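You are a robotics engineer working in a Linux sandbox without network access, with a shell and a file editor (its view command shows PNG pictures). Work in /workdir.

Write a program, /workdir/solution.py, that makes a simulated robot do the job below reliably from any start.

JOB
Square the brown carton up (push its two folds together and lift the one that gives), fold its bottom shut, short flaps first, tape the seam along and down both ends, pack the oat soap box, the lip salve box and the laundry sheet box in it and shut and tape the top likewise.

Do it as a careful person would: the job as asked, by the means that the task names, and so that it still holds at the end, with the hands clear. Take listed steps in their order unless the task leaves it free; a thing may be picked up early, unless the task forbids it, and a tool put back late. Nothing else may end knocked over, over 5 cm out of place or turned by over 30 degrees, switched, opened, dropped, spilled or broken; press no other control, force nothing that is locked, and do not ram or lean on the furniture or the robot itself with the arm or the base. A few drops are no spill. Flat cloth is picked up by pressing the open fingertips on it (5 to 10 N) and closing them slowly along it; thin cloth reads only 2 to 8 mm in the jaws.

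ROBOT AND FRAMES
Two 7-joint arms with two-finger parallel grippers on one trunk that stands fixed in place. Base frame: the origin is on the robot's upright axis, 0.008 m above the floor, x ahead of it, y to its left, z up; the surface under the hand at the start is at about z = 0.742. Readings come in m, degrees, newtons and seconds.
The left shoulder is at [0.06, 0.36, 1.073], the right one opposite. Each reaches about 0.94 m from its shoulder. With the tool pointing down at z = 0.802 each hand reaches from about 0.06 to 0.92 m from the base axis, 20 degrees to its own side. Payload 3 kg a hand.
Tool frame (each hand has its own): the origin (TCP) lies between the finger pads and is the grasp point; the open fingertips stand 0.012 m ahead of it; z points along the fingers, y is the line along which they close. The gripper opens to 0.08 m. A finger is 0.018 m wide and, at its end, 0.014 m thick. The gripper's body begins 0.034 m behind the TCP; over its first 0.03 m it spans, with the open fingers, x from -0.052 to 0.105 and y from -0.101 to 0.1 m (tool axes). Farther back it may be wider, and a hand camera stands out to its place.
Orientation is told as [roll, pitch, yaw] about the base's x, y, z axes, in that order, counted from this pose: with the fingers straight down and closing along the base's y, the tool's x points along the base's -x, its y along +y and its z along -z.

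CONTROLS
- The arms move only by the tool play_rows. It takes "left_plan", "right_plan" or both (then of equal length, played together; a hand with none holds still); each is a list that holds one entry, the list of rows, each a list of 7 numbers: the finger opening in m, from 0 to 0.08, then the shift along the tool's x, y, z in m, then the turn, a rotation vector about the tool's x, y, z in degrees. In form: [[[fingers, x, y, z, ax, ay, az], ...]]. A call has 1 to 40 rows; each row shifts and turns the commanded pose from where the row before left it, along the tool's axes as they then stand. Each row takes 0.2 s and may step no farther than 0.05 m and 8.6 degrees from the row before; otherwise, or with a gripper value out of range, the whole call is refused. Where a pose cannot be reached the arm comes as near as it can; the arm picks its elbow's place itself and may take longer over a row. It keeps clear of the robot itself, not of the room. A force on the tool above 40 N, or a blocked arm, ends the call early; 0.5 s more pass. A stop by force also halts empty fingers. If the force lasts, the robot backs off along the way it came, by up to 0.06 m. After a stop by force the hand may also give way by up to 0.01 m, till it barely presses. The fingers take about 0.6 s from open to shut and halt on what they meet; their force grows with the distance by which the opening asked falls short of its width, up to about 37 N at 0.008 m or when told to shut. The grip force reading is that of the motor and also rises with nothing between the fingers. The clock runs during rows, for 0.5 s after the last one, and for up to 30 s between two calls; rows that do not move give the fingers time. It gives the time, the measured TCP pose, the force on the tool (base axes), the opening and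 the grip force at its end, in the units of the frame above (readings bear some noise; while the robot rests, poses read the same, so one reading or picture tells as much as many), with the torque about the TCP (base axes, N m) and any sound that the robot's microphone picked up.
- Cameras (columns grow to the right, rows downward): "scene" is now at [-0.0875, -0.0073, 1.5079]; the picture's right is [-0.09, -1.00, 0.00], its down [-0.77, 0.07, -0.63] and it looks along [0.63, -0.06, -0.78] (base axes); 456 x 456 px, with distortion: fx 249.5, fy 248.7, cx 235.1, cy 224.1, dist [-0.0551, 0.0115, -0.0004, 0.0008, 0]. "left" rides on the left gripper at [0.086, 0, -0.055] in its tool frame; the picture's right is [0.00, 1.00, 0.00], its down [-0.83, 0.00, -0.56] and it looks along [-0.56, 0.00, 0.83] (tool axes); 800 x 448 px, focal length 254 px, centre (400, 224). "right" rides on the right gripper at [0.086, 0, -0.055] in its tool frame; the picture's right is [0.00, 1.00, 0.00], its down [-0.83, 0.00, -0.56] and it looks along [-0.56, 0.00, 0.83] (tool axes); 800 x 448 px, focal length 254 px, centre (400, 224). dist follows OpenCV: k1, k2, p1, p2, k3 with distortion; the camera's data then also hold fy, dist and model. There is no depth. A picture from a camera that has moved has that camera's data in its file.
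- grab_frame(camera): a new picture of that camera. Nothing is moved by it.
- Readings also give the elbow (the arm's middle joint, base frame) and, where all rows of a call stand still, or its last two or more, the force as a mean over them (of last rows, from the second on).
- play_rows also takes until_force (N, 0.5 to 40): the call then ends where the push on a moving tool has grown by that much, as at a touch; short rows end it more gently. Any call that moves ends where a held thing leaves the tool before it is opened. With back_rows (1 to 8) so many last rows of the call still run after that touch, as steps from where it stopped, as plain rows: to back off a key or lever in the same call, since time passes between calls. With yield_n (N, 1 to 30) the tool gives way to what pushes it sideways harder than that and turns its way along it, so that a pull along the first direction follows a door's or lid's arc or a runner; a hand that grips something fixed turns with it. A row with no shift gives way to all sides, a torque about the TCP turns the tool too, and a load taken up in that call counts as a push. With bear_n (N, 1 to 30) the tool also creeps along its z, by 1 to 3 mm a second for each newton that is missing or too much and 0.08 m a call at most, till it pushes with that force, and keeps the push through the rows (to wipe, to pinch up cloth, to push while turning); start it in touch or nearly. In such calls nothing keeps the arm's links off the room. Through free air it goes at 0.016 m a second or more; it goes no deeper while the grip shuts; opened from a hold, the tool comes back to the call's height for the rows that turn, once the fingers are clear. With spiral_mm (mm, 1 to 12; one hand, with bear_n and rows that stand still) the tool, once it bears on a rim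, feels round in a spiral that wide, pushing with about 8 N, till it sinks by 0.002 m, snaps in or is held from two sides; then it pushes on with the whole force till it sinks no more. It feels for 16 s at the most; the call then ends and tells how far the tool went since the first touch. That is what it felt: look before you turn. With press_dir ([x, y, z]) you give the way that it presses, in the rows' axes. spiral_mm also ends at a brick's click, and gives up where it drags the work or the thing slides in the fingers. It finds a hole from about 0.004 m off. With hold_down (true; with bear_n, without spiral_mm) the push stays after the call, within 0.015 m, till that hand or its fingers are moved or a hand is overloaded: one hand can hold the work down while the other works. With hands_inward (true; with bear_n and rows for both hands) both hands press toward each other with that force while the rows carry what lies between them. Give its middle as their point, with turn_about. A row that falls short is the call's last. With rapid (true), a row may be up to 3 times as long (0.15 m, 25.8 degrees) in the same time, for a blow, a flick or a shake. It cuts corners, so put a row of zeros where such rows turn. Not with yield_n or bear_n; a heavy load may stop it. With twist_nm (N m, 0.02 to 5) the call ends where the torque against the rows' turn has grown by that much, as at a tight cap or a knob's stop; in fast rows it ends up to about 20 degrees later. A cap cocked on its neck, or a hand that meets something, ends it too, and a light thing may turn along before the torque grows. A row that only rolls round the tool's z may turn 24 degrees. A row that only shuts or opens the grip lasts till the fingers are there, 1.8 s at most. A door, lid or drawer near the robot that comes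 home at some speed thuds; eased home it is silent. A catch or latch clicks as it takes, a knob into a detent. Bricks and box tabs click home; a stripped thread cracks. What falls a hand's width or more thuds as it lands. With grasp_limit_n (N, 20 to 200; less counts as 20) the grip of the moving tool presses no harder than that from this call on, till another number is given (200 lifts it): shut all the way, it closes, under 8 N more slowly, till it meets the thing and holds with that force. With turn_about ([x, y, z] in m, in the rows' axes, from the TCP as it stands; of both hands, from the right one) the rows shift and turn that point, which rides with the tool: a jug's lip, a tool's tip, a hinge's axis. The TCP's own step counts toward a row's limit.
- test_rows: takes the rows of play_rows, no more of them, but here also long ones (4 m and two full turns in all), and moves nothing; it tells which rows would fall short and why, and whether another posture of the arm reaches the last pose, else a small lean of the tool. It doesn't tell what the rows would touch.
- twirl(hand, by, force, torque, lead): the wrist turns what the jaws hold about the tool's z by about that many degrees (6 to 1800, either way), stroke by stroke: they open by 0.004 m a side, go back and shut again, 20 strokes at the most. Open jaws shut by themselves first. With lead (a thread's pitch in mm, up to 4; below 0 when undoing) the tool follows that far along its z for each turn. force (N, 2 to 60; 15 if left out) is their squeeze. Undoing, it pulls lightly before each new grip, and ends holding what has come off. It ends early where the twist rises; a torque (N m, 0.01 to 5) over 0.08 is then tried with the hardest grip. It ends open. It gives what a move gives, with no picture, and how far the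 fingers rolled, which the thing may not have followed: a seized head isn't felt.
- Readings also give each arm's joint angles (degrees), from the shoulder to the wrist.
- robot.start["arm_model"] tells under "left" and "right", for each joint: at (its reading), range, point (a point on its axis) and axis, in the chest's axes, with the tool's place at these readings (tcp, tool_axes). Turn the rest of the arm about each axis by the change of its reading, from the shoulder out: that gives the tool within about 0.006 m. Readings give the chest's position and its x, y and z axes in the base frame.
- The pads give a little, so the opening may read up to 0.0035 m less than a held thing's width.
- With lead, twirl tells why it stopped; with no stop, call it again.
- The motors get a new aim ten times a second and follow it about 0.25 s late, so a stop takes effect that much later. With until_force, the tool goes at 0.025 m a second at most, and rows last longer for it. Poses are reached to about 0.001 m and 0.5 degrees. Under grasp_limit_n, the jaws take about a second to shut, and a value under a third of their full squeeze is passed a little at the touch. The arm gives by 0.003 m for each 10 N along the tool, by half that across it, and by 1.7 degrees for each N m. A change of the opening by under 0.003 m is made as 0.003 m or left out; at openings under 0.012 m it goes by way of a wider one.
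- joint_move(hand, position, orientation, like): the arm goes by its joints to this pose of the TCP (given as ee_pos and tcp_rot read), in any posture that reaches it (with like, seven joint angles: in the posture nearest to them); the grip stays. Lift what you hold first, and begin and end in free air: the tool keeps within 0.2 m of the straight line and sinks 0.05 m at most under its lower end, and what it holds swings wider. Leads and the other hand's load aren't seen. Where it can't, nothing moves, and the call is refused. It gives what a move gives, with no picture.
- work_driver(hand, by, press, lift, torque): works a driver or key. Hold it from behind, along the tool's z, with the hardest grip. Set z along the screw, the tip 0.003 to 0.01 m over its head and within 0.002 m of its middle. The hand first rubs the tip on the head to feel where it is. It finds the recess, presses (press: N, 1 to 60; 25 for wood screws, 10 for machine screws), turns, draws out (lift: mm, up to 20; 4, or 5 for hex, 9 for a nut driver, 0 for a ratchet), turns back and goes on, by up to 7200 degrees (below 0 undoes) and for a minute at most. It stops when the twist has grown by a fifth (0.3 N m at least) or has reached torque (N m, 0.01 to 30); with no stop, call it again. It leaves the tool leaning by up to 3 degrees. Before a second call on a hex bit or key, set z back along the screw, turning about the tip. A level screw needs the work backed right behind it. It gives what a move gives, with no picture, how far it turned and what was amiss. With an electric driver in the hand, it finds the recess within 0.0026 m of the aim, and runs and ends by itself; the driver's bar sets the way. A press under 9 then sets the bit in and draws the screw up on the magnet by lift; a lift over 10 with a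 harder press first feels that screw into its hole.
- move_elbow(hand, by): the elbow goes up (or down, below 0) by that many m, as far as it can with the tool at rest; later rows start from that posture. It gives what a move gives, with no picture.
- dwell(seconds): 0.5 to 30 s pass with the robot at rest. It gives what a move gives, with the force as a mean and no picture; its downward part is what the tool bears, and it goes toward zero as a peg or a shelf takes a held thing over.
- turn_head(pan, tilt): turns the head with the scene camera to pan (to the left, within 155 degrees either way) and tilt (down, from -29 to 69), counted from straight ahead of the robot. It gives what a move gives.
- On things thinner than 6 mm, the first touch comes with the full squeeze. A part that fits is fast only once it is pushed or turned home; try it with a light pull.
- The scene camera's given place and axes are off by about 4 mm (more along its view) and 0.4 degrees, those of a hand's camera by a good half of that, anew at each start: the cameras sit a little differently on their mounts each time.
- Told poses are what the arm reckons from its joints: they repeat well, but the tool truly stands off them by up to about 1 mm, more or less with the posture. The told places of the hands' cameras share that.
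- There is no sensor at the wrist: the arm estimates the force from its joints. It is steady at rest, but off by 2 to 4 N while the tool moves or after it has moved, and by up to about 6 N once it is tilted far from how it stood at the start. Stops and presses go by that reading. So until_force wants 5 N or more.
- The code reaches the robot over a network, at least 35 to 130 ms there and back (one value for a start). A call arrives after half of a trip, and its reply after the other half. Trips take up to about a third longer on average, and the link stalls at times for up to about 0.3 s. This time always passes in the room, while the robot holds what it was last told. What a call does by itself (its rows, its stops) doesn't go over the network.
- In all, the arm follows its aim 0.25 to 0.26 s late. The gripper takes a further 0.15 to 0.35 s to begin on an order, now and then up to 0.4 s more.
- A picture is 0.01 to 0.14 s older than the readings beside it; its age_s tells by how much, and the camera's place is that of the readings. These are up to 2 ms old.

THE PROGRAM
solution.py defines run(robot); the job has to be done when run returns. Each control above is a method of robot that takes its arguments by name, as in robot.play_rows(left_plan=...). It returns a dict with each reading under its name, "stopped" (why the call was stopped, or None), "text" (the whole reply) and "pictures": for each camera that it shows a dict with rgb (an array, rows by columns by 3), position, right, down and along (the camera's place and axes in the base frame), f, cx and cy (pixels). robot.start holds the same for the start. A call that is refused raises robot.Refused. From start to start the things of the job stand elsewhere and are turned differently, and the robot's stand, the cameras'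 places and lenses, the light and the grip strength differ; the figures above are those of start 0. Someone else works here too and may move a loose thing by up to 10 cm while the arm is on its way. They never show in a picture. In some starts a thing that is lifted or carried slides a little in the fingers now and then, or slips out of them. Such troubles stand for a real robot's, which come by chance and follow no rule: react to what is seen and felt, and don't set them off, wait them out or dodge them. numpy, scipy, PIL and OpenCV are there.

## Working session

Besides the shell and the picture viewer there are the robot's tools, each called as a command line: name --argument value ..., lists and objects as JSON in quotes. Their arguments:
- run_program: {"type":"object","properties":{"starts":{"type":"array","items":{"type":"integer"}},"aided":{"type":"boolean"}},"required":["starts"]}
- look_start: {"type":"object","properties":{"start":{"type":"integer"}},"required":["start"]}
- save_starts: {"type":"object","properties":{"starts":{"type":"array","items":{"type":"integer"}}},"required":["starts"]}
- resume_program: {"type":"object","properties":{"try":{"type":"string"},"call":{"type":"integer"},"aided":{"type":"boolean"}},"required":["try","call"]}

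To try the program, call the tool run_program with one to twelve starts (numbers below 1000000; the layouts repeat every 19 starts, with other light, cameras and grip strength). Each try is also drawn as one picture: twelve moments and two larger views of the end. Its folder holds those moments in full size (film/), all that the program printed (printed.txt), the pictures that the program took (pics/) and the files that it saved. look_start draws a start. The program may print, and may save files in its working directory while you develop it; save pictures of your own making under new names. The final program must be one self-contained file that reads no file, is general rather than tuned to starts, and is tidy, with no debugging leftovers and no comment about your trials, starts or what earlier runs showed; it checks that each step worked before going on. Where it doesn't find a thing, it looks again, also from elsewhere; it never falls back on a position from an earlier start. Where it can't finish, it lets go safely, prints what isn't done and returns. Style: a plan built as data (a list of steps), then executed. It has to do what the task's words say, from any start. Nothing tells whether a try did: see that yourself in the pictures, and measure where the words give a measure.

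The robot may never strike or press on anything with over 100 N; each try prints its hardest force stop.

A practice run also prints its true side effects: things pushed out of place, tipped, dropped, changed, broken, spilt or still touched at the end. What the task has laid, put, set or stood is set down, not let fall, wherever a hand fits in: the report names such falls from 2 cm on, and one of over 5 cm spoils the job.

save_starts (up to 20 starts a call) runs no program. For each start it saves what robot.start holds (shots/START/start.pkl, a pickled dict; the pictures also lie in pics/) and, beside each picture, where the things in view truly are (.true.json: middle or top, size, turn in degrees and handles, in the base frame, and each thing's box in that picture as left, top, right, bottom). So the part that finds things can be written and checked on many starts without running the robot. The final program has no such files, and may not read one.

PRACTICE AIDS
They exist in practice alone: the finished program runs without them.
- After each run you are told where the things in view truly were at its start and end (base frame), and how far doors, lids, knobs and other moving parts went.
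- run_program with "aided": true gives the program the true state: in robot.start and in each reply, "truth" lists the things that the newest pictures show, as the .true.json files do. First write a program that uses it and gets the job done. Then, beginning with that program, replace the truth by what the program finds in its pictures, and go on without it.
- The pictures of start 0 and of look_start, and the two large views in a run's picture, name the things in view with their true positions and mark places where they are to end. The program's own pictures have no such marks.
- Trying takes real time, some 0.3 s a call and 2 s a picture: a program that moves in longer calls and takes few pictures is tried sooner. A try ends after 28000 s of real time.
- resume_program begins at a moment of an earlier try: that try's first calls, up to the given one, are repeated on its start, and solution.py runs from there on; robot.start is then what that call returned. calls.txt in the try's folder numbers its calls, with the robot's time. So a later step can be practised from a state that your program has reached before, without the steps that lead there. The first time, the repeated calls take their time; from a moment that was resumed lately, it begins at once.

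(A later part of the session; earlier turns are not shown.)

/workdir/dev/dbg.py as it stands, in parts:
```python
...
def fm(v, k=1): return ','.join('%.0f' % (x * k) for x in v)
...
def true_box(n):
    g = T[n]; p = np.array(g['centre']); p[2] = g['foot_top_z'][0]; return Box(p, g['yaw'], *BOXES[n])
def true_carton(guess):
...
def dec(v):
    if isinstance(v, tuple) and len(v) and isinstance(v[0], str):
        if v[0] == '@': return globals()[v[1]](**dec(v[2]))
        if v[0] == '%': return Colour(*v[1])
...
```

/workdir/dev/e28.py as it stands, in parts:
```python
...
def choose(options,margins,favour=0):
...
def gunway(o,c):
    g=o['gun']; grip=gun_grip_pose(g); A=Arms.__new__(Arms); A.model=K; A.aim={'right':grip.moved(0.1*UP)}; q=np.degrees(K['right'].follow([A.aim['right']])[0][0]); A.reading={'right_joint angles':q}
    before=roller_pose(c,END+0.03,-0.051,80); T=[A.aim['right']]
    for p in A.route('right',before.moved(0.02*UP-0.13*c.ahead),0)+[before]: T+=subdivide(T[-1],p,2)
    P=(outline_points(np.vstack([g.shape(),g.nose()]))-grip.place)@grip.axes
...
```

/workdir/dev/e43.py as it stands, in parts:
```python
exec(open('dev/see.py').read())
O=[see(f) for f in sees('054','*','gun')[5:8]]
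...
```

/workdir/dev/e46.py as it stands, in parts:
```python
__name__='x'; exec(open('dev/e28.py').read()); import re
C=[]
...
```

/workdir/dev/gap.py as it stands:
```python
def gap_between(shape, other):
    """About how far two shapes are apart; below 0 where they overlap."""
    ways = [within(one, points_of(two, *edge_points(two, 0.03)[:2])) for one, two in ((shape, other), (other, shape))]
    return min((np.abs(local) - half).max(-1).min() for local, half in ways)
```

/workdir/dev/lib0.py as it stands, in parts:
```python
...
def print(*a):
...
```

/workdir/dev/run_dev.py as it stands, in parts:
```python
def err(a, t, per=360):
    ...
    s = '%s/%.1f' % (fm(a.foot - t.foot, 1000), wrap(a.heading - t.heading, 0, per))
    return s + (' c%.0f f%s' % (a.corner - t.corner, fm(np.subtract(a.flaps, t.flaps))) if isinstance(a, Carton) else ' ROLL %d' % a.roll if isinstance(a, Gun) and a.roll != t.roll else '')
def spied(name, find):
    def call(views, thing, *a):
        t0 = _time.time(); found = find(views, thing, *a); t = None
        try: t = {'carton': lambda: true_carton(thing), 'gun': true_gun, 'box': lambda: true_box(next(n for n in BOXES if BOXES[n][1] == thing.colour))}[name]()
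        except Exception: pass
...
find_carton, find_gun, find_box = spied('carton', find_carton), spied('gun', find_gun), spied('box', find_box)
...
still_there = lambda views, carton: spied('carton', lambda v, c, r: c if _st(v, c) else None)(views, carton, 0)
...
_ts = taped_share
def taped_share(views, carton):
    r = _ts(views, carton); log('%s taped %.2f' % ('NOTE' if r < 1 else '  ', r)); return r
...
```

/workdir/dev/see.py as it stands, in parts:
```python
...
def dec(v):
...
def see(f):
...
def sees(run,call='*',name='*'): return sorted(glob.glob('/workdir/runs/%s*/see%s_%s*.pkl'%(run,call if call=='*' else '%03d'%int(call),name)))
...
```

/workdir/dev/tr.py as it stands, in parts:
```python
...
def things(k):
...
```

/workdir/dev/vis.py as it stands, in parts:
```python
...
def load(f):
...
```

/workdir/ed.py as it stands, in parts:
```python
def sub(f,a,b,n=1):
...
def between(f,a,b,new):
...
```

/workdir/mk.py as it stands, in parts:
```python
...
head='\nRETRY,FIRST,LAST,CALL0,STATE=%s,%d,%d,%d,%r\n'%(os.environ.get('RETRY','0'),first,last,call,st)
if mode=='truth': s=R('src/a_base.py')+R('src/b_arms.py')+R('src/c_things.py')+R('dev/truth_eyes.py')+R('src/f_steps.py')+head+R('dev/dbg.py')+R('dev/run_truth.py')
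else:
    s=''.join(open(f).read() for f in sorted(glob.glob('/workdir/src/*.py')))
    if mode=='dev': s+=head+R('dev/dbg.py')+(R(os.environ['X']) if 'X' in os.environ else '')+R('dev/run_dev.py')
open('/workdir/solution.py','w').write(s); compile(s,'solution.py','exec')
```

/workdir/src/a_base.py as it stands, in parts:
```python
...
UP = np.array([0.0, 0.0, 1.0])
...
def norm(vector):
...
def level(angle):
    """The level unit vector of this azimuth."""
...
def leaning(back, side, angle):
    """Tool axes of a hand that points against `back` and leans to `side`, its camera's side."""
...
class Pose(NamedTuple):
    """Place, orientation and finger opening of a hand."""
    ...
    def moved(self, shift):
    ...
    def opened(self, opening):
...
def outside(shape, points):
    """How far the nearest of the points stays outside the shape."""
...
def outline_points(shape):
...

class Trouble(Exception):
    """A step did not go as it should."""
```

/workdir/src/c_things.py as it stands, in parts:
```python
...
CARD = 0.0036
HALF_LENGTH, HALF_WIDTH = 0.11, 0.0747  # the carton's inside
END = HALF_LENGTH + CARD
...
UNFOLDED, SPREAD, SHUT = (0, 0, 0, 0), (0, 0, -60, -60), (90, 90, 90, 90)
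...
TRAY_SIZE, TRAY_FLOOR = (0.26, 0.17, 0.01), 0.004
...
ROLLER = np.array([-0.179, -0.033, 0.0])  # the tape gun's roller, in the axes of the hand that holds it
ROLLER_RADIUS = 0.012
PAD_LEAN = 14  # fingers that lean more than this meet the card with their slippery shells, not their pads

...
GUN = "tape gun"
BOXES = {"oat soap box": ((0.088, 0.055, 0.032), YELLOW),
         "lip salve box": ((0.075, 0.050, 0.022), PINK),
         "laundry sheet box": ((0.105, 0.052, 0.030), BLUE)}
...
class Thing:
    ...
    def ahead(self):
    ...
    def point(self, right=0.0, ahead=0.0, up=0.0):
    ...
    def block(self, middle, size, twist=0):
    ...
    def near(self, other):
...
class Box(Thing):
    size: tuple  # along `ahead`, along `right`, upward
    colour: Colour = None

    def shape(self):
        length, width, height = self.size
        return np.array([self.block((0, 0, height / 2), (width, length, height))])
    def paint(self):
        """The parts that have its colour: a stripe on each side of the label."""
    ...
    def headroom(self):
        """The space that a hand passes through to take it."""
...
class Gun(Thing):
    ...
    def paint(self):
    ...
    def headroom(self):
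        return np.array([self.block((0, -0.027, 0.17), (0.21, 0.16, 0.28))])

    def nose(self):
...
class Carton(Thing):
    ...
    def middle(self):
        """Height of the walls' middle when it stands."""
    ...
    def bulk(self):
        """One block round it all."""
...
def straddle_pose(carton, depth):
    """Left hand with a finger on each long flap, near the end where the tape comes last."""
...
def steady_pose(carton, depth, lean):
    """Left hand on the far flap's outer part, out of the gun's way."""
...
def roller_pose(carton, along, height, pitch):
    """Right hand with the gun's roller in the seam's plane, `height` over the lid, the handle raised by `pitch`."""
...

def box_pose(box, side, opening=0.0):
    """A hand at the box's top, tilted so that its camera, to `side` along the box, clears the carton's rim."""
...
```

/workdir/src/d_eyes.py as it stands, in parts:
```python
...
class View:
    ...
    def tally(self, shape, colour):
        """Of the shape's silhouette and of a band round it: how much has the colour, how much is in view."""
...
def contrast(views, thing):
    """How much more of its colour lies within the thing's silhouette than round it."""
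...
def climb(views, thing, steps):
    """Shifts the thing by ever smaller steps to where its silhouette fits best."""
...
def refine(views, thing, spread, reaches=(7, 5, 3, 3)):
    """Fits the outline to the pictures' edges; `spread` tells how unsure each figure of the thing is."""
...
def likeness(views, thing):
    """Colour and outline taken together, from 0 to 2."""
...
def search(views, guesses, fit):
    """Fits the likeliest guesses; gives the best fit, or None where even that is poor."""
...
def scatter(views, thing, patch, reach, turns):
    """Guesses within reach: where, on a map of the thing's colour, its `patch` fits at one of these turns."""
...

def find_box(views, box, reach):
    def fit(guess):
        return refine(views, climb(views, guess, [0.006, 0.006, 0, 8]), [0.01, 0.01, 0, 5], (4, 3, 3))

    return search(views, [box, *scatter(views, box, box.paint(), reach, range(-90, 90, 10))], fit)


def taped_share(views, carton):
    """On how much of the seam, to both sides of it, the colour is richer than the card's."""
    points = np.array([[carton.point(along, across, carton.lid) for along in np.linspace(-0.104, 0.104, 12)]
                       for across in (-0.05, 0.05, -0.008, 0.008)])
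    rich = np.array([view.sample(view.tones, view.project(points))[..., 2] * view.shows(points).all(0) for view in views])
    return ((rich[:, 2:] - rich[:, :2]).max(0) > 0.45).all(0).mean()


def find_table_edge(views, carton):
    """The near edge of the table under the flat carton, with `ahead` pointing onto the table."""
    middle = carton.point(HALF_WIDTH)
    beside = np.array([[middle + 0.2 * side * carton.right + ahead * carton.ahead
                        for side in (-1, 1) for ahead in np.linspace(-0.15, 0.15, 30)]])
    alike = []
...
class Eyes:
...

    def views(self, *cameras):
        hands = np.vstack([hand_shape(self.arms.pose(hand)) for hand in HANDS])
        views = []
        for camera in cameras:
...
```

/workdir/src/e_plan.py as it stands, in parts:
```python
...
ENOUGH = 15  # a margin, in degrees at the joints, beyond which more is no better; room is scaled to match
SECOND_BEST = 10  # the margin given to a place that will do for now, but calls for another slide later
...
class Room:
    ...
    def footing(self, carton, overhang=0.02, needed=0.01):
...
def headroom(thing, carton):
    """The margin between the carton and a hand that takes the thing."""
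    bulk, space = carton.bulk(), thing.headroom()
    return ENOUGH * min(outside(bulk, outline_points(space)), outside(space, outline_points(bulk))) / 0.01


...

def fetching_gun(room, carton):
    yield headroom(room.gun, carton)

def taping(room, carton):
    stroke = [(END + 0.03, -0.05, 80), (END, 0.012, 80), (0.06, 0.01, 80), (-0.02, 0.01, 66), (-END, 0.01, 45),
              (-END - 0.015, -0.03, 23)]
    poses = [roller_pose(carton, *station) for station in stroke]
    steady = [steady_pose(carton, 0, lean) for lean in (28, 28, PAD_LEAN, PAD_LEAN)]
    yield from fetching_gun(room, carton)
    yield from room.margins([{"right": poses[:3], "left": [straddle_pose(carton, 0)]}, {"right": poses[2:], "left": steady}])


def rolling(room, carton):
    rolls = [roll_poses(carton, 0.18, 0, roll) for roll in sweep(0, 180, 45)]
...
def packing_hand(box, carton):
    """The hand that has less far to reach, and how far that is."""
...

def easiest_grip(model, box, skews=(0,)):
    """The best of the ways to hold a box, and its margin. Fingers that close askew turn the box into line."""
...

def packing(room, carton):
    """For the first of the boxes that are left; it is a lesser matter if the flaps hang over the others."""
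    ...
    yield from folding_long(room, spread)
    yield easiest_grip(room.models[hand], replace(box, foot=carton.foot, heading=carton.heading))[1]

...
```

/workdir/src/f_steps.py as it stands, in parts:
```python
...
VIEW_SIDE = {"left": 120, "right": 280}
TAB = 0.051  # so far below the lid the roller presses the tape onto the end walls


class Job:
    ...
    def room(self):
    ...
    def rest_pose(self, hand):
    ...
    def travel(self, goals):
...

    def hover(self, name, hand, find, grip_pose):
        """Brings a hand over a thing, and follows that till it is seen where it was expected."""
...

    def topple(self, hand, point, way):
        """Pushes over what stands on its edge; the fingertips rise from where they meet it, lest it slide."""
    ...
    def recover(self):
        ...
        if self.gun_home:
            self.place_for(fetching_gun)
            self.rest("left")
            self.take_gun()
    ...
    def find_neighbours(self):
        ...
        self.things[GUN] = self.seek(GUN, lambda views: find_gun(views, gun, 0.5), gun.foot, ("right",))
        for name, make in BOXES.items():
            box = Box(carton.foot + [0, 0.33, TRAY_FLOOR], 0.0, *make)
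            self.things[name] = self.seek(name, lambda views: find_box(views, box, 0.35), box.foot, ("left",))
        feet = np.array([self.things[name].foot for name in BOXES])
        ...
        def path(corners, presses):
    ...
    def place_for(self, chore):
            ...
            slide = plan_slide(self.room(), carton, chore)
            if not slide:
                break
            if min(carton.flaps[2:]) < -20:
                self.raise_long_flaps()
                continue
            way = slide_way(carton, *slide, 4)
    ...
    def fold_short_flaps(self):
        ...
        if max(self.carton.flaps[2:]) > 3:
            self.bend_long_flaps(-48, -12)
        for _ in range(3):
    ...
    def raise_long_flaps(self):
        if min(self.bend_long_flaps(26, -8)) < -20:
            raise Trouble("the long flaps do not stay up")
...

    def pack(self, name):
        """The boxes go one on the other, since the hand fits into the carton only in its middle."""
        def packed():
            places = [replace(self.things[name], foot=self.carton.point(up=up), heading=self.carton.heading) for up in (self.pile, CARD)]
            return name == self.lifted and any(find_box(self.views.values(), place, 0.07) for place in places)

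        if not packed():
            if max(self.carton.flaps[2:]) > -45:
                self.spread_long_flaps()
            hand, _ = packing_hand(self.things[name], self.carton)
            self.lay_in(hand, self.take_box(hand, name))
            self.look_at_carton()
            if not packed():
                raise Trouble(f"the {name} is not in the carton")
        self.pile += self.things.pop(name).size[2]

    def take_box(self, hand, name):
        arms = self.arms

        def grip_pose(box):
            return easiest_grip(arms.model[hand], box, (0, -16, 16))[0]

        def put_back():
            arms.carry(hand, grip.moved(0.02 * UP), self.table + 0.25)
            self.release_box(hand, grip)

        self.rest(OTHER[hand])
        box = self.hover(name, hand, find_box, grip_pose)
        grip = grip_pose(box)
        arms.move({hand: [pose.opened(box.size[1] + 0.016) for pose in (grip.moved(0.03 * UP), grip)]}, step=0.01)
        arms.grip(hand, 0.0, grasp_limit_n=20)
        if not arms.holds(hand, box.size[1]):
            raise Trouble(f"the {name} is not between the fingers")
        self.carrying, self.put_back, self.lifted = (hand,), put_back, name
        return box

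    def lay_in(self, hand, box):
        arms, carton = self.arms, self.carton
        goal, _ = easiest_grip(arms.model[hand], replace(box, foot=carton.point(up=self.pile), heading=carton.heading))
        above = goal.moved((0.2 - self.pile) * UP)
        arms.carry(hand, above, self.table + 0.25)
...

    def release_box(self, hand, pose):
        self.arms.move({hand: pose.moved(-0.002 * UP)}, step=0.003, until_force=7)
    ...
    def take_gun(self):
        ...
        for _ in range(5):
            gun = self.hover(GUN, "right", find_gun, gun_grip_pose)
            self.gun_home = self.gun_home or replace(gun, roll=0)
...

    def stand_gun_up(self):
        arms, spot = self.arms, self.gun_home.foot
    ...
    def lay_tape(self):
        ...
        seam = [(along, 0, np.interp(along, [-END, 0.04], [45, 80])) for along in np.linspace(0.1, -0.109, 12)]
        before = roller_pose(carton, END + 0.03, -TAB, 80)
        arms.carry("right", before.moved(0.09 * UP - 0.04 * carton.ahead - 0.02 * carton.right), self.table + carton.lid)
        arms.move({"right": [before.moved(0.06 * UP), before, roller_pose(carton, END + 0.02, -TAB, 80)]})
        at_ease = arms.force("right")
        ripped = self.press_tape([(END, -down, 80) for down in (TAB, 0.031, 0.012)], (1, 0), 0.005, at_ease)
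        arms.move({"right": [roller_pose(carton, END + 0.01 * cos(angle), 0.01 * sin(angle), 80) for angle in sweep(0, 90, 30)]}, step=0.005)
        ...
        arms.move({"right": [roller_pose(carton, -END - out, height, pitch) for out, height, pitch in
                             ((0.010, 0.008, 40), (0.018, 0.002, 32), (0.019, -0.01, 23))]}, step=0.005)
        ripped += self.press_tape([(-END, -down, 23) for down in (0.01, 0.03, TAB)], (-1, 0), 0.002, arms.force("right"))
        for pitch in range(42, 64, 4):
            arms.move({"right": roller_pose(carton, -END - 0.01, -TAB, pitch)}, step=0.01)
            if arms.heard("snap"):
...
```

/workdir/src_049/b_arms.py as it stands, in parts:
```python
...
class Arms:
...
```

```bash
cd /workdir && cat > dev/e51.py <<'EOF'
exec(open('dev/see.py').read())
R={}
for run in ('046','049','057'):
  done=set()
  for f in sees(run,'*','box'):
    o=dec(pickle.load(open(f,'rb')))
    if o['args']!=(0.07,) or f.split('_box')[0] in done: continue
    done.add(f.split('_box')[0]); o=see(f); g=o['guess']; k=[c for _,c in BOXES.values()].index(g.colour)
    inside=o['true'] is not None and norm((o['true'].foot-g.foot)[:2])<0.05
    for j,(n,(size,col)) in enumerate(BOXES.items()):
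        if j<k: continue
        b=replace(g,size=size,colour=col)
        v=max([0]+[contrast(o['V'],x) for x in scatter(o['V'],b,b.paint(),0.1,range(-90,90,15)) if norm(x.foot-b.foot)<0.09])
        R.setdefault((n,j==k and bool(inside)),[]).append(round(float(v),2))
for k,v in R.items(): print(k,sorted(v))
EOF
OMP_NUM_THREADS=1 python3 dev/e51.py
```

```text
('oat soap box', True) [0.12, 0.13, 0.46, 0.52, 0.54, 0.59, 0.61, 0.68, 0.68, 0.68, 0.69, 0.69]
('lip salve box', False) [0.0, 0.0, 0.0, 0.0, 0.0, 0.0, 0.0, 0.0, 0.0, 0.0, 0.0, 0.0, 0.0, 0.0]
('laundry sheet box', False) [0.0, 0.0, 0.0, 0.0, 0.0, 0.0, 0.0, 0.0, 0.0, 0.0, 0.0, 0.0, 0.0, 0.0, 0.0, 0.0, 0.0, 0.0, 0.0, 0.0, 0.0, 0.0]
('lip salve box', True) [0.69, 0.71, 0.73, 0.73, 0.75, 0.75, 0.76]
('laundry sheet box', True) [0.5, 0.53, 0.55, 0.57, 0.57, 0.6, 0.6]
('oat soap box', False) [0.0, 0.0]
```

```bash
cd /workdir && cat > dev/e52.py <<'EOF'
exec(open('dev/see.py').read())
size,col=BOXES['oat soap box']
for d in sorted(glob.glob('runs/04[269]*')+glob.glob('runs/057*')):
    run=os.path.basename(d); neg=[];pos=[]
    fb=[f for f in sees(run,'*','box') if dec(pickle.load(open(f,'rb')))['args']==(0.07,)]
    if not fb: continue
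    first=int(re.search(r'see(\d+)',fb[0])[1])
    def val(V,b): return '%.2f/%.2f'%(contrast(V,b),max([0]+[contrast(V,x) for x in scatter(V,b,b.paint(),0.1,range(-90,90,15)) if norm(x.foot-b.foot)<0.09]))
    for f in sees(run,'*','carton'):
        o=dec(pickle.load(open(f,'rb')))
        if int(re.search(r'see(\d+)',f)[1])<first and o['found'] and o['found'].stance=='upright' and o['args']==(0.25,) and o['found'].flaps[2]<-40:
            o=see(f); c=o['found']; neg.append(val(o['V'],Box(c.point(up=CARD),c.heading,size,col)))
    o=see(fb[0]); print(run,'neg',*neg,'pos',val(o['V'],o['guess']),[np.round(v.tally(o['guess'].paint(),col)[:,0]/(1+v.tally(o['guess'].paint(),col)[:,1]),2).tolist() for v in o['V']])
EOF
OMP_NUM_THREADS=1 python3 dev/e52.py
```

```text
049_start54 neg -0.00/0.00 pos 0.68/0.68 [[0.76, 0.07], [0.71, 0.05]]
049_start55 neg 0.00/0.00 pos 0.52/0.52 [[0.42, 0.03], [0.84, 0.17]]
049_start66 neg 0.00/0.00 pos 0.54/0.54 [[0.4, 0.01], [0.76, 0.04]]
057_start50 neg 0.00/0.00 pos 0.46/0.46 [[0.65, 0.13], [0.4, 0.0]]
057_start51 neg -0.00/0.00 pos 0.65/0.68 [[0.75, 0.08], [0.76, 0.13]]
057_start52 neg -0.00/0.00 pos 0.66/0.69 [[0.7, 0.02], [0.84, 0.18]]
057_start53 neg 0.00/0.00 pos 0.60/0.59 [[0.71, 0.04], [0.61, 0.07]]
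057_start54 neg -0.00/0.00 -0.00/0.00 pos -0.00/0.00 [[0.0, 0.0], [0.01, 0.01]]
```

```bash
cd /workdir && cp -r src src_057 && cat ed.py && cat dev/x6.py dev/x5.py && cat dev/mock.py | head -70
```

```text
def sub(f,a,b,n=1):
    f='/workdir/'+f; s=open(f).read(); assert s.count(a)>=1,('missing',a[:60]); assert n==0 or s.count(a)==n,('count',s.count(a),a[:60]); open(f,'w').write(s.replace(a,b))
def between(f,a,b,new):
    f='/workdir/'+f; s=open(f).read(); i=s.index(a); j=s.index(b,i+1) if b else len(s); open(f,'w').write(s[:i]+new+s[j:])
def _x(self):
    arms = self.arms; self.place_for(packing); self.spread_long_flaps()
    for name in BOXES:
        for share in (0.15, 0.3, 0.45, 0.6):
            try:
                box = self.take_box('left', name); carton = self.carton
            except Trouble as e: log('TROUBLE', e); self.let_go(); break
            goal, _ = easiest_grip(arms.model['left'], replace(box, foot=carton.point(up=0.2), heading=carton.heading))
            track = [arms.aim['left']]
            for p in arms.route('left', goal, self.table + 0.25): track += subdivide(track[-1], p, steps_between(track[-1], p, 0.04, 8))
            arms.move({'left': track[:int(share * (len(track) - 1)) + 1]}); arms.grip('left', 0.08); arms.wait(1); arms.grip('left', 0)
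            log('NOTE dropped', name, share); self.let_go(); self.eyes.views('left'); g = T[name]; log('NOTE', g['centre'], g['yaw'], g['tilt'], g['foot_top_z'])
PLAN[10] = Step('x', _x)
def _g(tag):
    g = T['red tape gun']; log('NOTE', tag, 'gun', g['centre'], g['yaw'], g['tilt'], g['handles'])
def _x(self):
    arms = self.arms
    for share in (0.3, 0.45, 0.6, 0.1, 0.75, 0.9):
        self.hold_flaps(); self.take_gun(); carton = self.carton
        track = [arms.aim['right']]
        for p in arms.route("right", roller_pose(carton, END + 0.03, -TAB, 80), carton.foot[2] + carton.lid + 0.21):
            track += subdivide(track[-1], p, steps_between(track[-1], p, 0.04, 8))
        n = int(share * (len(track) - 1))
        arms.move({'right': track[:n + 1]}); arms.grip('right', 0.05); arms.wait(1); arms.grip('right', 0)
        log("NOTE dropped", share)
        try: self.recover()
        except Trouble as e: log('TROUBLE', e); self.recover()
        arms.robot.grab_frame(camera='scene'); _g('after')
PLAN[8] = Step('x', _x)
# offline smoke test of solution.py: ideal world, no pictures.  mock.py layouts...
import os,sys,pickle,shutil
import numpy as np
os.chdir('/workdir'); G=globals()
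exec(''.join(open('dev/%s.py'%f).read().split('if __name__')[0]+'\n' for f in ('off2','tr','draw','top')),G)
for k in map(int,sys.argv[1:]):
    M={'__name__':'m'}; import types; sys.modules['m']=types.ModuleType('m'); exec(compile(open('/workdir/solution.py').read(),'solution.py','exec'),M)
    o=G['layout'](k); S=G['S0']; H=M['HANDS']; R=M['Rotation']; K=G['K']; rep=M['replace']
    conv=lambda t:M[type(t).__name__](**t.__dict__)
    class Robot:
        class Refused(Exception): pass
        def __init__(s): s.start=S; s.o=dict(S,text='heard: rip, snap',stopped=None); s.n=0; s.low=[]
        def pose(s,h): return G['Pose'](np.array(s.o[h+'_ee_pos']),R.from_euler('xyz',s.o[h+'_tcp_rot'],degrees=True).as_matrix()@M['FINGERS_DOWN'],s.o[h+'_width'])
        def put(s,h,p,q): s.o.update({h+'_ee_pos':p.place,h+'_tcp_rot':R.from_matrix(p.axes@M['FINGERS_DOWN']).as_euler('xyz',degrees=True),h+'_width':p.opening,h+'_joint angles':np.degrees(q)})
        def play_rows(s,**kw):
            s.n+=1; s.o['stopped']=None
            for h in H:
                if h+'_plan' not in kw: continue
                P=[s.pose(h)]
                for r in kw[h+'_plan'][0]:
                    assert 0<=r[0]<=0.08 and np.linalg.norm(r[1:4])<=0.05 and np.linalg.norm(r[4:])<=8.6,r
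                    P.append(G['Pose'](P[-1].place+P[-1].axes@r[1:4],P[-1].axes@M['turn'](r[4:],1),r[0]))
                    if 'until_force' in kw and P[-1].place[2]<o['carton'].foot[2]+(0.025 if kw['until_force']==8 else 0.014): s.o['stopped']='as was asked'; break
                q,m=K[h].follow(P[::4]+P[-1:],s.o[h+'_joint angles']); s.put(h,P[-1],q[-1]); n=len(P)
                if m<-1: s.low.append('%s:%s%d'%([f.f_code.co_name for f,_ in __import__('traceback').walk_stack(sys._getframe()) if isinstance(f.f_locals.get('self'),JOB)][0],h[0],m))
            s.o['time']+=0.2*n+0.5; return dict(s.o)
        def joint_move(s,hand,position,orientation,like):
            s.o.update({hand+'_ee_pos':position,hand+'_tcp_rot':orientation,hand+'_joint angles':like}); s.o['time']+=2.5; return dict(s.o,stopped=None)
        def dwell(s,seconds): s.o['time']+=seconds; return dict(s.o)
        def grab_frame(s,camera): return dict(s.o)
    JOB=M.get('_Job',M['Job']); turned=[0]
    def fc(v,c,reach,height=0): return conv(o['carton']) if height else c
    def fb(v,b,reach): return rep(b,**{a:getattr(next(o[n] for n in M['BOXES'] if o[n].size==b.size),a) for a in ('foot','heading')}) if reach==0.35 else b
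    def ts(v,c):
        if sys._getframe(1).f_code.co_name!='bottom_up': return 1
        turned[0]+=1; return turned[0]<2
    M.update(find_carton=fc,still_there=lambda v,c:True,find_gun=lambda v,g,r:conv(o['gun']),find_box=fb,taped_share=ts,find_table_edge=lambda v,c:conv(o['edge']),best_fit=lambda v,f:f[-1])
    M['Eyes'].views=lambda s,*c:[None]*len(c); M['Arms'].holds=lambda s,h,w:True
    shutil.rmtree('/tmp/mock%d'%k,ignore_errors=True); os.makedirs('/tmp/mock%d'%k); os.chdir('/tmp/mock%d'%k)
    r=Robot(); M['run'](r); print(k,'t%.0f'%r.o['time'],*r.low,*([l[:150] for l in open('log.txt').read().split('\n')[-4:] if not l.startswith((' ','STEP')) or 'File' in l] if os.path.exists('log.txt') else []),flush=True); os.chdir('/workdir')
```

```bash
cd /workdir && cat > /tmp/p1.py <<'EOF'
from ed import *
C,D,E,F='src/c_things.py','src/d_eyes.py','src/e_plan.py','src/f_steps.py'
sub('src/a_base.py','''class Trouble(Exception):''','''def gap_between(shape, other):
    return min(outside(shape, outline_points(other)), outside(other, outline_points(shape)))


class Trouble(Exception):''')
sub(C,'''ROLLER_RADIUS = 0.012
''','''ROLLER_RADIUS, SIDE_PLATE = 0.012, 0.031  # from the roller's middle
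TAB = (0.014, 0.036, 0.057)  # so far below the lid the roller presses the tape onto the end walls
''')
sub(F,'''TAB = 0.051  # so far below the lid the roller presses the tape onto the end walls
''','')
sub(C,'''        return np.array([self.block((0, -0.027, 0.17), (0.21, 0.16, 0.28))])
''','''        return np.array([self.block((0, 0, 0.18), (0.21, 0.07, 0.26)), self.block((0, -0.01, 0.19), (0.1, 0.2, 0.24))])
''')
sub(C,'''def box_pose(''','''def gun_approach(carton):
    """The gun's way to the far end. It may have sagged in the fingers: its side plate, set against the long wall, rights it."""
    wall = HALF_WIDTH + CARD + SIDE_PLATE
    stations = ((0.08, wall + 0.07, 0), (0.08, wall + 0.065, 0.04), (0.08, wall, 0.04), (0.08, wall + 0.01, 0.04),
                (END + 0.035, wall + 0.01, 0.04), (END + 0.035, 0, TAB[-1]), (END + 0.02, 0, TAB[-1]))
    return [roller_pose(carton, along, -down, 80).moved(-aside * carton.ahead) for along, aside, down in stations]


def box_pose(''')
between(D,'def find_box(','def taped_share','''def find_box(views, box, reach):
    """Also as it may lie after a fall: on another box, on its side or on its end."""
    def fit(guess):
        return refine(views, climb(views, guess, [0.006, 0.006, 0, 8]), [0.01, 0.01, 0, 5], (4, 3, 3))

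    thin, wide, long = box.make[0][::-1]
    sizes = [(long, wide, thin + under) for under in (0, 0.022, 0.031)] + [(long, thin, wide), (wide, thin, long)]
    flat, *fallen = (search(views, [form, *scatter(views, form, form.paint(), reach, range(-90, 90, 10))], fit)
                     for form in (replace(box, size=size) for size in sizes))
    return max(filter(None, (flat, *fallen)), key=lambda form: likeness(views, form) + 0.1 * (form is flat), default=None)


def shows_inside(views, box, carton):
    """Goes by the colour alone, since the walls hide a part of the box."""
    box = replace(box, foot=carton.point(up=0.02))
    return any(norm(guess.foot - box.foot) < 0.08 and contrast(views, guess) > 0.12
               for guess in scatter(views, box, box.paint(), 0.1, range(-90, 90, 15)))


''')
sub(D,"box.make[0][::-1]","BOXES[box.name][0][::-1]")
sub(C,'''    colour: Colour = None

    def shape(self):
        length''','''    name: str = None

    @property
    def colour(self):
        return BOXES[self.name][1]

    def shape(self):
        length''')
sub(D,'''    def views(self, *cameras):
        hands = np.vstack([hand_shape(self.arms.pose(hand)) for hand in HANDS])
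''','''    def views(self, *cameras, loads=()):
        hands = np.vstack([hand_shape(self.arms.pose(hand)) for hand in HANDS] + [load.shape() for load in loads])
''')
sub(E,'''    bulk, space = carton.bulk(), thing.headroom()
    return ENOUGH * min(outside(bulk, outline_points(space)), outside(space, outline_points(bulk))) / 0.01
''','''    return ENOUGH * gap_between(carton.bulk(), thing.headroom()) / 0.01
''')
between(E,'def fetching_gun','def rolling','''def taping(room, carton):
    stroke = [(END, 0.012, 80), (0.06, 0.01, 80), (-0.02, 0.01, 66), (-END, 0.01, 45), (-END - 0.015, -0.03, 23)]
    poses = [roller_pose(carton, *station) for station in stroke]
    steady = [steady_pose(carton, 0, lean) for lean in (28, 28, PAD_LEAN, PAD_LEAN)]
    yield headroom(room.gun, carton) / 2
    yield from room.margins([{"right": gun_approach(carton)[1::4] + poses[:2], "left": [straddle_pose(carton, 0)]},
                             {"right": poses[1:], "left": steady}])


''')
between(E,'def easiest_grip','def packing(','''def easiest_grip(model, box, carton, skews=(0,)):
    """The best of the ways to hold a box, and its margin. Fingers that close askew turn the box into line."""
    def margins(pose):
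        postures, margin = model.follow([pose, pose.moved(0.2 * UP)])
        wrist_room = norm(model.balls(postures)[0][0, :, None] - outline_points(carton.shape())).min() - ARM_THICKNESS / 2
        return [min(margin, SECOND_BEST + np.interp(wrist_room, [-0.005, 0.015], [0, 100]) ** 0.5)]

    pose = choose([box_pose(replace(box, heading=box.heading + skew), side)
                   for skew in skews for side in sorted((-1, 1), key=lambda side: side * box.ahead[0])], margins)
    return pose, margins(pose)[0]


''')
sub(E,"SECOND_BEST + np.interp(wrist_room, [-0.005, 0.015], [0, 100]) ** 0.5","np.interp(wrist_room, [-0.005, 0.012], [SECOND_BEST, ENOUGH])")
sub(E,"heading=carton.heading))[1]","heading=carton.heading), spread)[1]")
sub(E,'''        if not slide:
            yield room.footing(replace(carton, flaps=UNFOLDED), needed=0.005)
            yield from chore(room, carton)
            return
''','''        if not slide:  # however poor the place, a slide that runs into something is worse
            yield max(-ENOUGH / 2, min(room.footing(replace(carton, flaps=UNFOLDED), needed=0.005), *chore(room, carton)))
            return
''')
between(F,'    def hover(','    def topple','''    def hover(self, name, hand, find, grip_pose, get_at):
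        """Brings a hand over a thing, and follows that till it is seen where it was expected."""
        for _ in range(5):
            thing = get_at(self.things[name])
            above = {hand: grip_pose(thing).moved(0.115 * UP).opened(0.08)}
            self.travel(above)
            seen = self.things[name] = (find(self.eyes.views(hand), thing, 0.16)
                                        or self.look(name, lambda views: find(views, thing, 0.6), thing.foot, (hand,)))
            if seen.near(thing):
                self.travel(above)
                return seen
        raise Trouble(f"the {name} does not stay in its place")

''')
sub(F,'''            self.place_for(fetching_gun)
''','')
sub(F,'''        for name, make in BOXES.items():
            box = Box(carton.foot + [0, 0.33, TRAY_FLOOR], 0.0, *make)
''','''        for name, (size, _) in BOXES.items():
            box = Box(carton.foot + [0, 0.33, TRAY_FLOOR], 0.0, size, name)
''')
sub(F,"self.bend_long_flaps(-48, -12)","self.bend_long_flaps(-35, -6)")
sub(F,"self.bend_long_flaps(26, -8)","self.bend_long_flaps(26, 6)")
between(F,'    def pack(','    def release_box','''    def pack(self, name):
        """The boxes go one on the other, since the hand fits into the carton only in its middle."""
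        def packed():
            return name == self.lifted and shows_inside(self.views.values(), self.things[name], self.carton)

        if not packed():
            if max(self.carton.flaps[2:]) > -45:
                self.spread_long_flaps()
            hand, _ = packing_hand(self.things[name], self.carton)
            self.take_box(hand, name)
            self.lay_in(hand, name)
            self.look_at_carton()
            if not packed():
                raise Trouble(f"the {name} is not in the carton")
        self.pile += BOXES[self.things.pop(name).name][0][2]

    def make_way(self, hand, *things):
        """Rests a hand far enough out for the other one to work at these things."""
        pose, out = self.rest_pose(hand), level(90 if hand == "left" else -90)
        self.travel({hand: pose.moved(out * max(0, *((thing.foot - pose.place) @ out + 0.34 for thing in things)))})

    def take_box(self, hand, name):
        arms, carton = self.arms, self.carton

        def grip_pose(box):
            return easiest_grip(arms.model[hand], box, carton, (0, -16, 16))[0]

        def get_at(box):
            if headroom(box, carton) < -2 * ENOUGH:
                raise Trouble(f"the {name} lies too near the carton")
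            self.make_way(OTHER[hand], box, carton)
            return box

        def put_back():
            arms.carry(hand, grip.moved(0.02 * UP), self.table + 0.25)
            self.release_box(hand, grip)

        box = self.hover(name, hand, find_box, grip_pose, get_at)
        (_, width, height), grip = box.size, grip_pose(box)
        if width < BOXES[name][0][1]:
            way = box.right * np.sign(box.right @ (carton.foot - box.foot))
            self.topple(hand, box.point(up=height - 0.002) - width / 2 * way, way)
            raise Trouble(f"the {name} had to be laid flat first")
        arms.move({hand: grip.moved(0.045 * UP).opened(width + 0.016)}, step=0.02)
        arms.move({hand: grip.opened(width + 0.016)}, step=0.005, until_force=10)
        arms.grip(hand, 0.0, grasp_limit_n=20)
        if not arms.holds(hand, width):
            raise Trouble(f"the {name} is not between the fingers")
        self.carrying, self.put_back, self.lifted = (hand,), put_back, name

    def lay_in(self, hand, name):
        arms, carton = self.arms, self.carton
        box = Box(carton.point(up=self.pile), carton.heading, BOXES[name][0], name)
        goal, _ = easiest_grip(arms.model[hand], box, carton)
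        above = goal.moved((0.2 - self.pile) * UP)
        arms.carry(hand, above, self.table + 0.25)
        views = self.eyes.views(*HANDS, loads=[replace(box, foot=carton.point(up=0.2))])
        seen = carton if still_there(views, carton) else find_carton(views, carton, 0.16)
        if not (seen and seen.near(carton)):
            raise Trouble("the carton has been moved")
        arms.move({hand: goal.moved(0.02 * UP)}, step=0.012)
        self.release_box(hand, goal)
        arms.move({hand: above.opened(arms.aim[hand].opening)}, step=0.02)

''')
sub(F,'find_gun, gun_grip_pose)','find_gun, gun_grip_pose, self.get_at_gun)')
sub(F,'''    def stand_gun_up(self):''','''    def get_at_gun(self, gun):
        """Where the carton leaves the hand no room, fingertips on the gun's reel draw it aside."""
        arms, carton = self.arms, self.carton
        if headroom(gun, carton) > 0:
            return gun
        poses = [Pose(gun.shape()[1, 0] + 0.015 * out + 0.04 * UP, leaning(UP, out, PAD_LEAN - 2), 0.03)
                 for out in (-carton.ahead, carton.right, -carton.right)]
        pose = choose(poses, lambda pose: [ENOUGH * gap_between(hand_shape(pose), carton.bulk()) / 0.005,
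                                           arms.model["right"].margin([pose])])
        self.travel({"right": pose.moved(0.065 * UP)})
        arms.shift({"right": -0.09 * UP}, step=0.003, until_force=8)
        arms.shift({"right": -0.1 * carton.ahead}, step=0.008)
        gun = self.things[GUN] = self.look(GUN, lambda views: find_gun(views, gun, 0.3), gun.foot - 0.1 * carton.ahead, ("right",))
        if headroom(gun, carton) < 0:
            raise Trouble("the tape gun lies too near the carton")
        return gun

    def stand_gun_up(self):''')
between(F,'        before = roller_pose(carton, END + 0.03','        at_ease = arms.force','''        beside, *approach = gun_approach(carton)
        arms.carry("right", beside, self.table + carton.lid)
        arms.move({"right": approach}, step=0.015)
''')
sub(F,"for down in (TAB, 0.031, 0.012)]","for down in TAB[::-1]]")
sub(F,"for down in (0.01, 0.03, TAB)]","for down in TAB]")
sub(F,"-END - 0.01, -TAB, pitch","-END - 0.01, -TAB[-1], pitch")
sub(F,"(0.019, -0.01, 23)","(0.019, -0.012, 23)")
sub('dev/dbg.py',"return Box(p, g['yaw'], *BOXES[n])","return Box(p, g['yaw'], BOXES[n][0], n)")
sub('dev/run_dev.py',"true_box(next(n for n in BOXES if BOXES[n][1] == thing.colour))","true_box(thing.name)")
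sub('dev/run_dev.py',"if isinstance(a, Gun) and a.roll != t.roll else '')","if isinstance(a, Gun) and a.roll != t.roll else ' FORM %s' % fm(a.size, 1000) if isinstance(a, Box) and a.size != t.size else '')")
sub('dev/dbg.py',"        if v[0] == '@': return globals()[v[1]](**dec(v[2]))","""        if v[0] == '@' and 'colour' in v[2]: d = dec(v[2]); c = d.pop('colour'); return Box(**d, name=c and next(n for n in BOXES if BOXES[n][1] == c))
        if v[0] == '@': return globals()[v[1]](**dec(v[2]))""")
sub('dev/see.py',"        if v[0] == '@': return globals()[v[1]](**dec(v[2]))","""        if v[0] == '@' and 'colour' in v[2]: d = dec(v[2]); c = d.pop('colour'); return Box(**d, name=c and next(n for n in BOXES if BOXES[n][1] == c))
        if v[0] == '@': return globals()[v[1]](**dec(v[2]))""")
sub('dev/mock.py',"M['Eyes'].views=lambda s,*c:","M['shows_inside']=lambda *a:True; M['Eyes'].views=lambda s,*c,**k:")
sub('dev/e28.py',"before=roller_pose(c,END+0.03,-0.051,80); T=","T=")
sub('dev/e28.py',"A.route('right',before.moved(0.02*UP-0.13*c.ahead),0)+[before]","A.route('right',gun_approach(c)[0],o['zt']+c.lid)+gun_approach(c)[1:2]")
EOF
PYTHONPATH=. python3 /tmp/p1.py && grep -n "Box(" dev/*.py | cut -c1-170 | grep -v "^dev/e[0-9]"; cat two.sh dev/e40.py
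```

```text
dev/dbg.py:16:    g = T[n]; p = np.array(g['centre']); p[2] = g['foot_top_z'][0]; return Box(p, g['yaw'], BOXES[n][0], n)
dev/dbg.py:58:        if v[0] == '@' and 'colour' in v[2]: d = dec(v[2]); c = d.pop('colour'); return Box(**d, name=c and next(n for n in BOXES if BOXES[n][1] == c))
dev/old_steps.py:189:        goal = box_pose(Box(carton.point(up=self.pile), carton.heading, box.size), 1)
dev/see.py:6:        if v[0] == '@' and 'colour' in v[2]: d = dec(v[2]); c = d.pop('colour'); return Box(**d, name=c and next(n for n in BOXES if BOXES[n][1] == c))
dev/top.py:8:    t=T['toiletries tray']; o['tray']=Box(np.array([*t['centre'][:2],o['zt']]),t['yaw'],(0.17,0.26,0.01))
dev/top.py:24:        if n in('carton leaflet','washing tub'): dshape(im,Box(np.array(t['centre']),t['yaw'],tuple(t['size'])).shape(),(0,160,0))
dev/tr.py:14:        if n in T: g=T[n]; o[n]=Box(np.array([*g['centre'][:2],g['foot_top_z'][0]]),g['yaw'],*BOXES[n])
export OMP_NUM_THREADS=1; (python3 $1 0 1 2 3 4 5 6 7 8 9 > /tmp/a.txt 2>&1 &  python3 $1 10 11 12 13 14 15 16 17 18 > /tmp/b.txt 2>&1; wait); cat /tmp/a.txt /tmp/b.txt
# regression of finders on logged views: e40.py part  (RUNS, NAME env)
exec(open('dev/see.py').read())
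F=[f for r in os.environ.get('RUNS','046 049').split() for f in sees(r,'*',os.environ.get('NAME','carton'))]
n=0;t0=time.time()
for f in F[int(sys.argv[1])::2]:
    o=dec(pickle.load(open(f,'rb')))
    if o['true'] is None or not o['args'] or not o['args'][0]: continue
    o=see(f); t=o['true']; r=refind(o); n+=1
    def e(c): return None if c is None else np.array([1000*norm((c.foot-t.foot)[:2]),abs(wrap(c.heading-t.heading,0,180))*3]+([abs(c.corner-t.corner),np.abs(np.subtract(c.flaps,t.flaps)).max()*0.7] if o['name']=='carton' else [abs(c.roll-t.roll),abs(wrap(c.heading-t.heading))] if o['name']=='gun' else []))
    a,b=e(o['found']),e(r); bad=lambda x:x is None or x.max()>5
    if bad(a)!=bad(b) or (bad(a) and (a is not None or b is not None)): print(f[14:-4],'old',a if a is None else a.round(),'new',b if b is None else b.round(),flush=True)
print(n,'%.1f s each'%((time.time()-t0)/n))
```

```bash
cd /workdir && export OMP_NUM_THREADS=1 && sed -i 's/g\[.yaw.\],\*BOXES\[n\])/g["yaw"],BOXES[n][0],n)/' dev/tr.py && sed -i "s/if o\['name'\]=='gun' else \[\]))/if o['name']=='gun' else [1000*abs(c.size[2]-t.size[2])]))/; s/or not o\['args'\]\[0\]: continue/or not o['args'][0] or o['args']==(0.07,): continue/" dev/e40.py && (RUNS="046 049 057" NAME=box python3 dev/e40.py 0 > /tmp/a.txt 2>&1 & RUNS="046 049 057" NAME=box python3 dev/e40.py 1 > /tmp/b.txt 2>&1; wait; cat /tmp/a.txt /tmp/b.txt)
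```

```text
049_start51/see012_box3 old None new [56. 17. 22.]
049_start66/see017_box8 old [2. 6. 0.] new [2. 6. 0.]
057_start51/see012_box3 old None new [64. 36. 23.]
057_start53/see353_box57 old [3. 7. 0.] new [3. 7. 0.]
057_start54/see012_box3 old [3. 6. 0.] new [3. 6. 0.]
77 0.3 s each
046_start46/see251_box40 old [3. 8. 0.] new [3. 8. 0.]
046_start49/see015_box4 old [1. 9. 0.] new [1. 9. 0.]
057_start51/see014_box4 old [3. 7. 0.] new [3. 7. 0.]
057_start52/see018_box7 old [1. 9. 0.] new [1. 9. 0.]
057_start53/see416_box69 old [30.  9.  0.] new [30.  9.  0.]
70 0.3 s each
```

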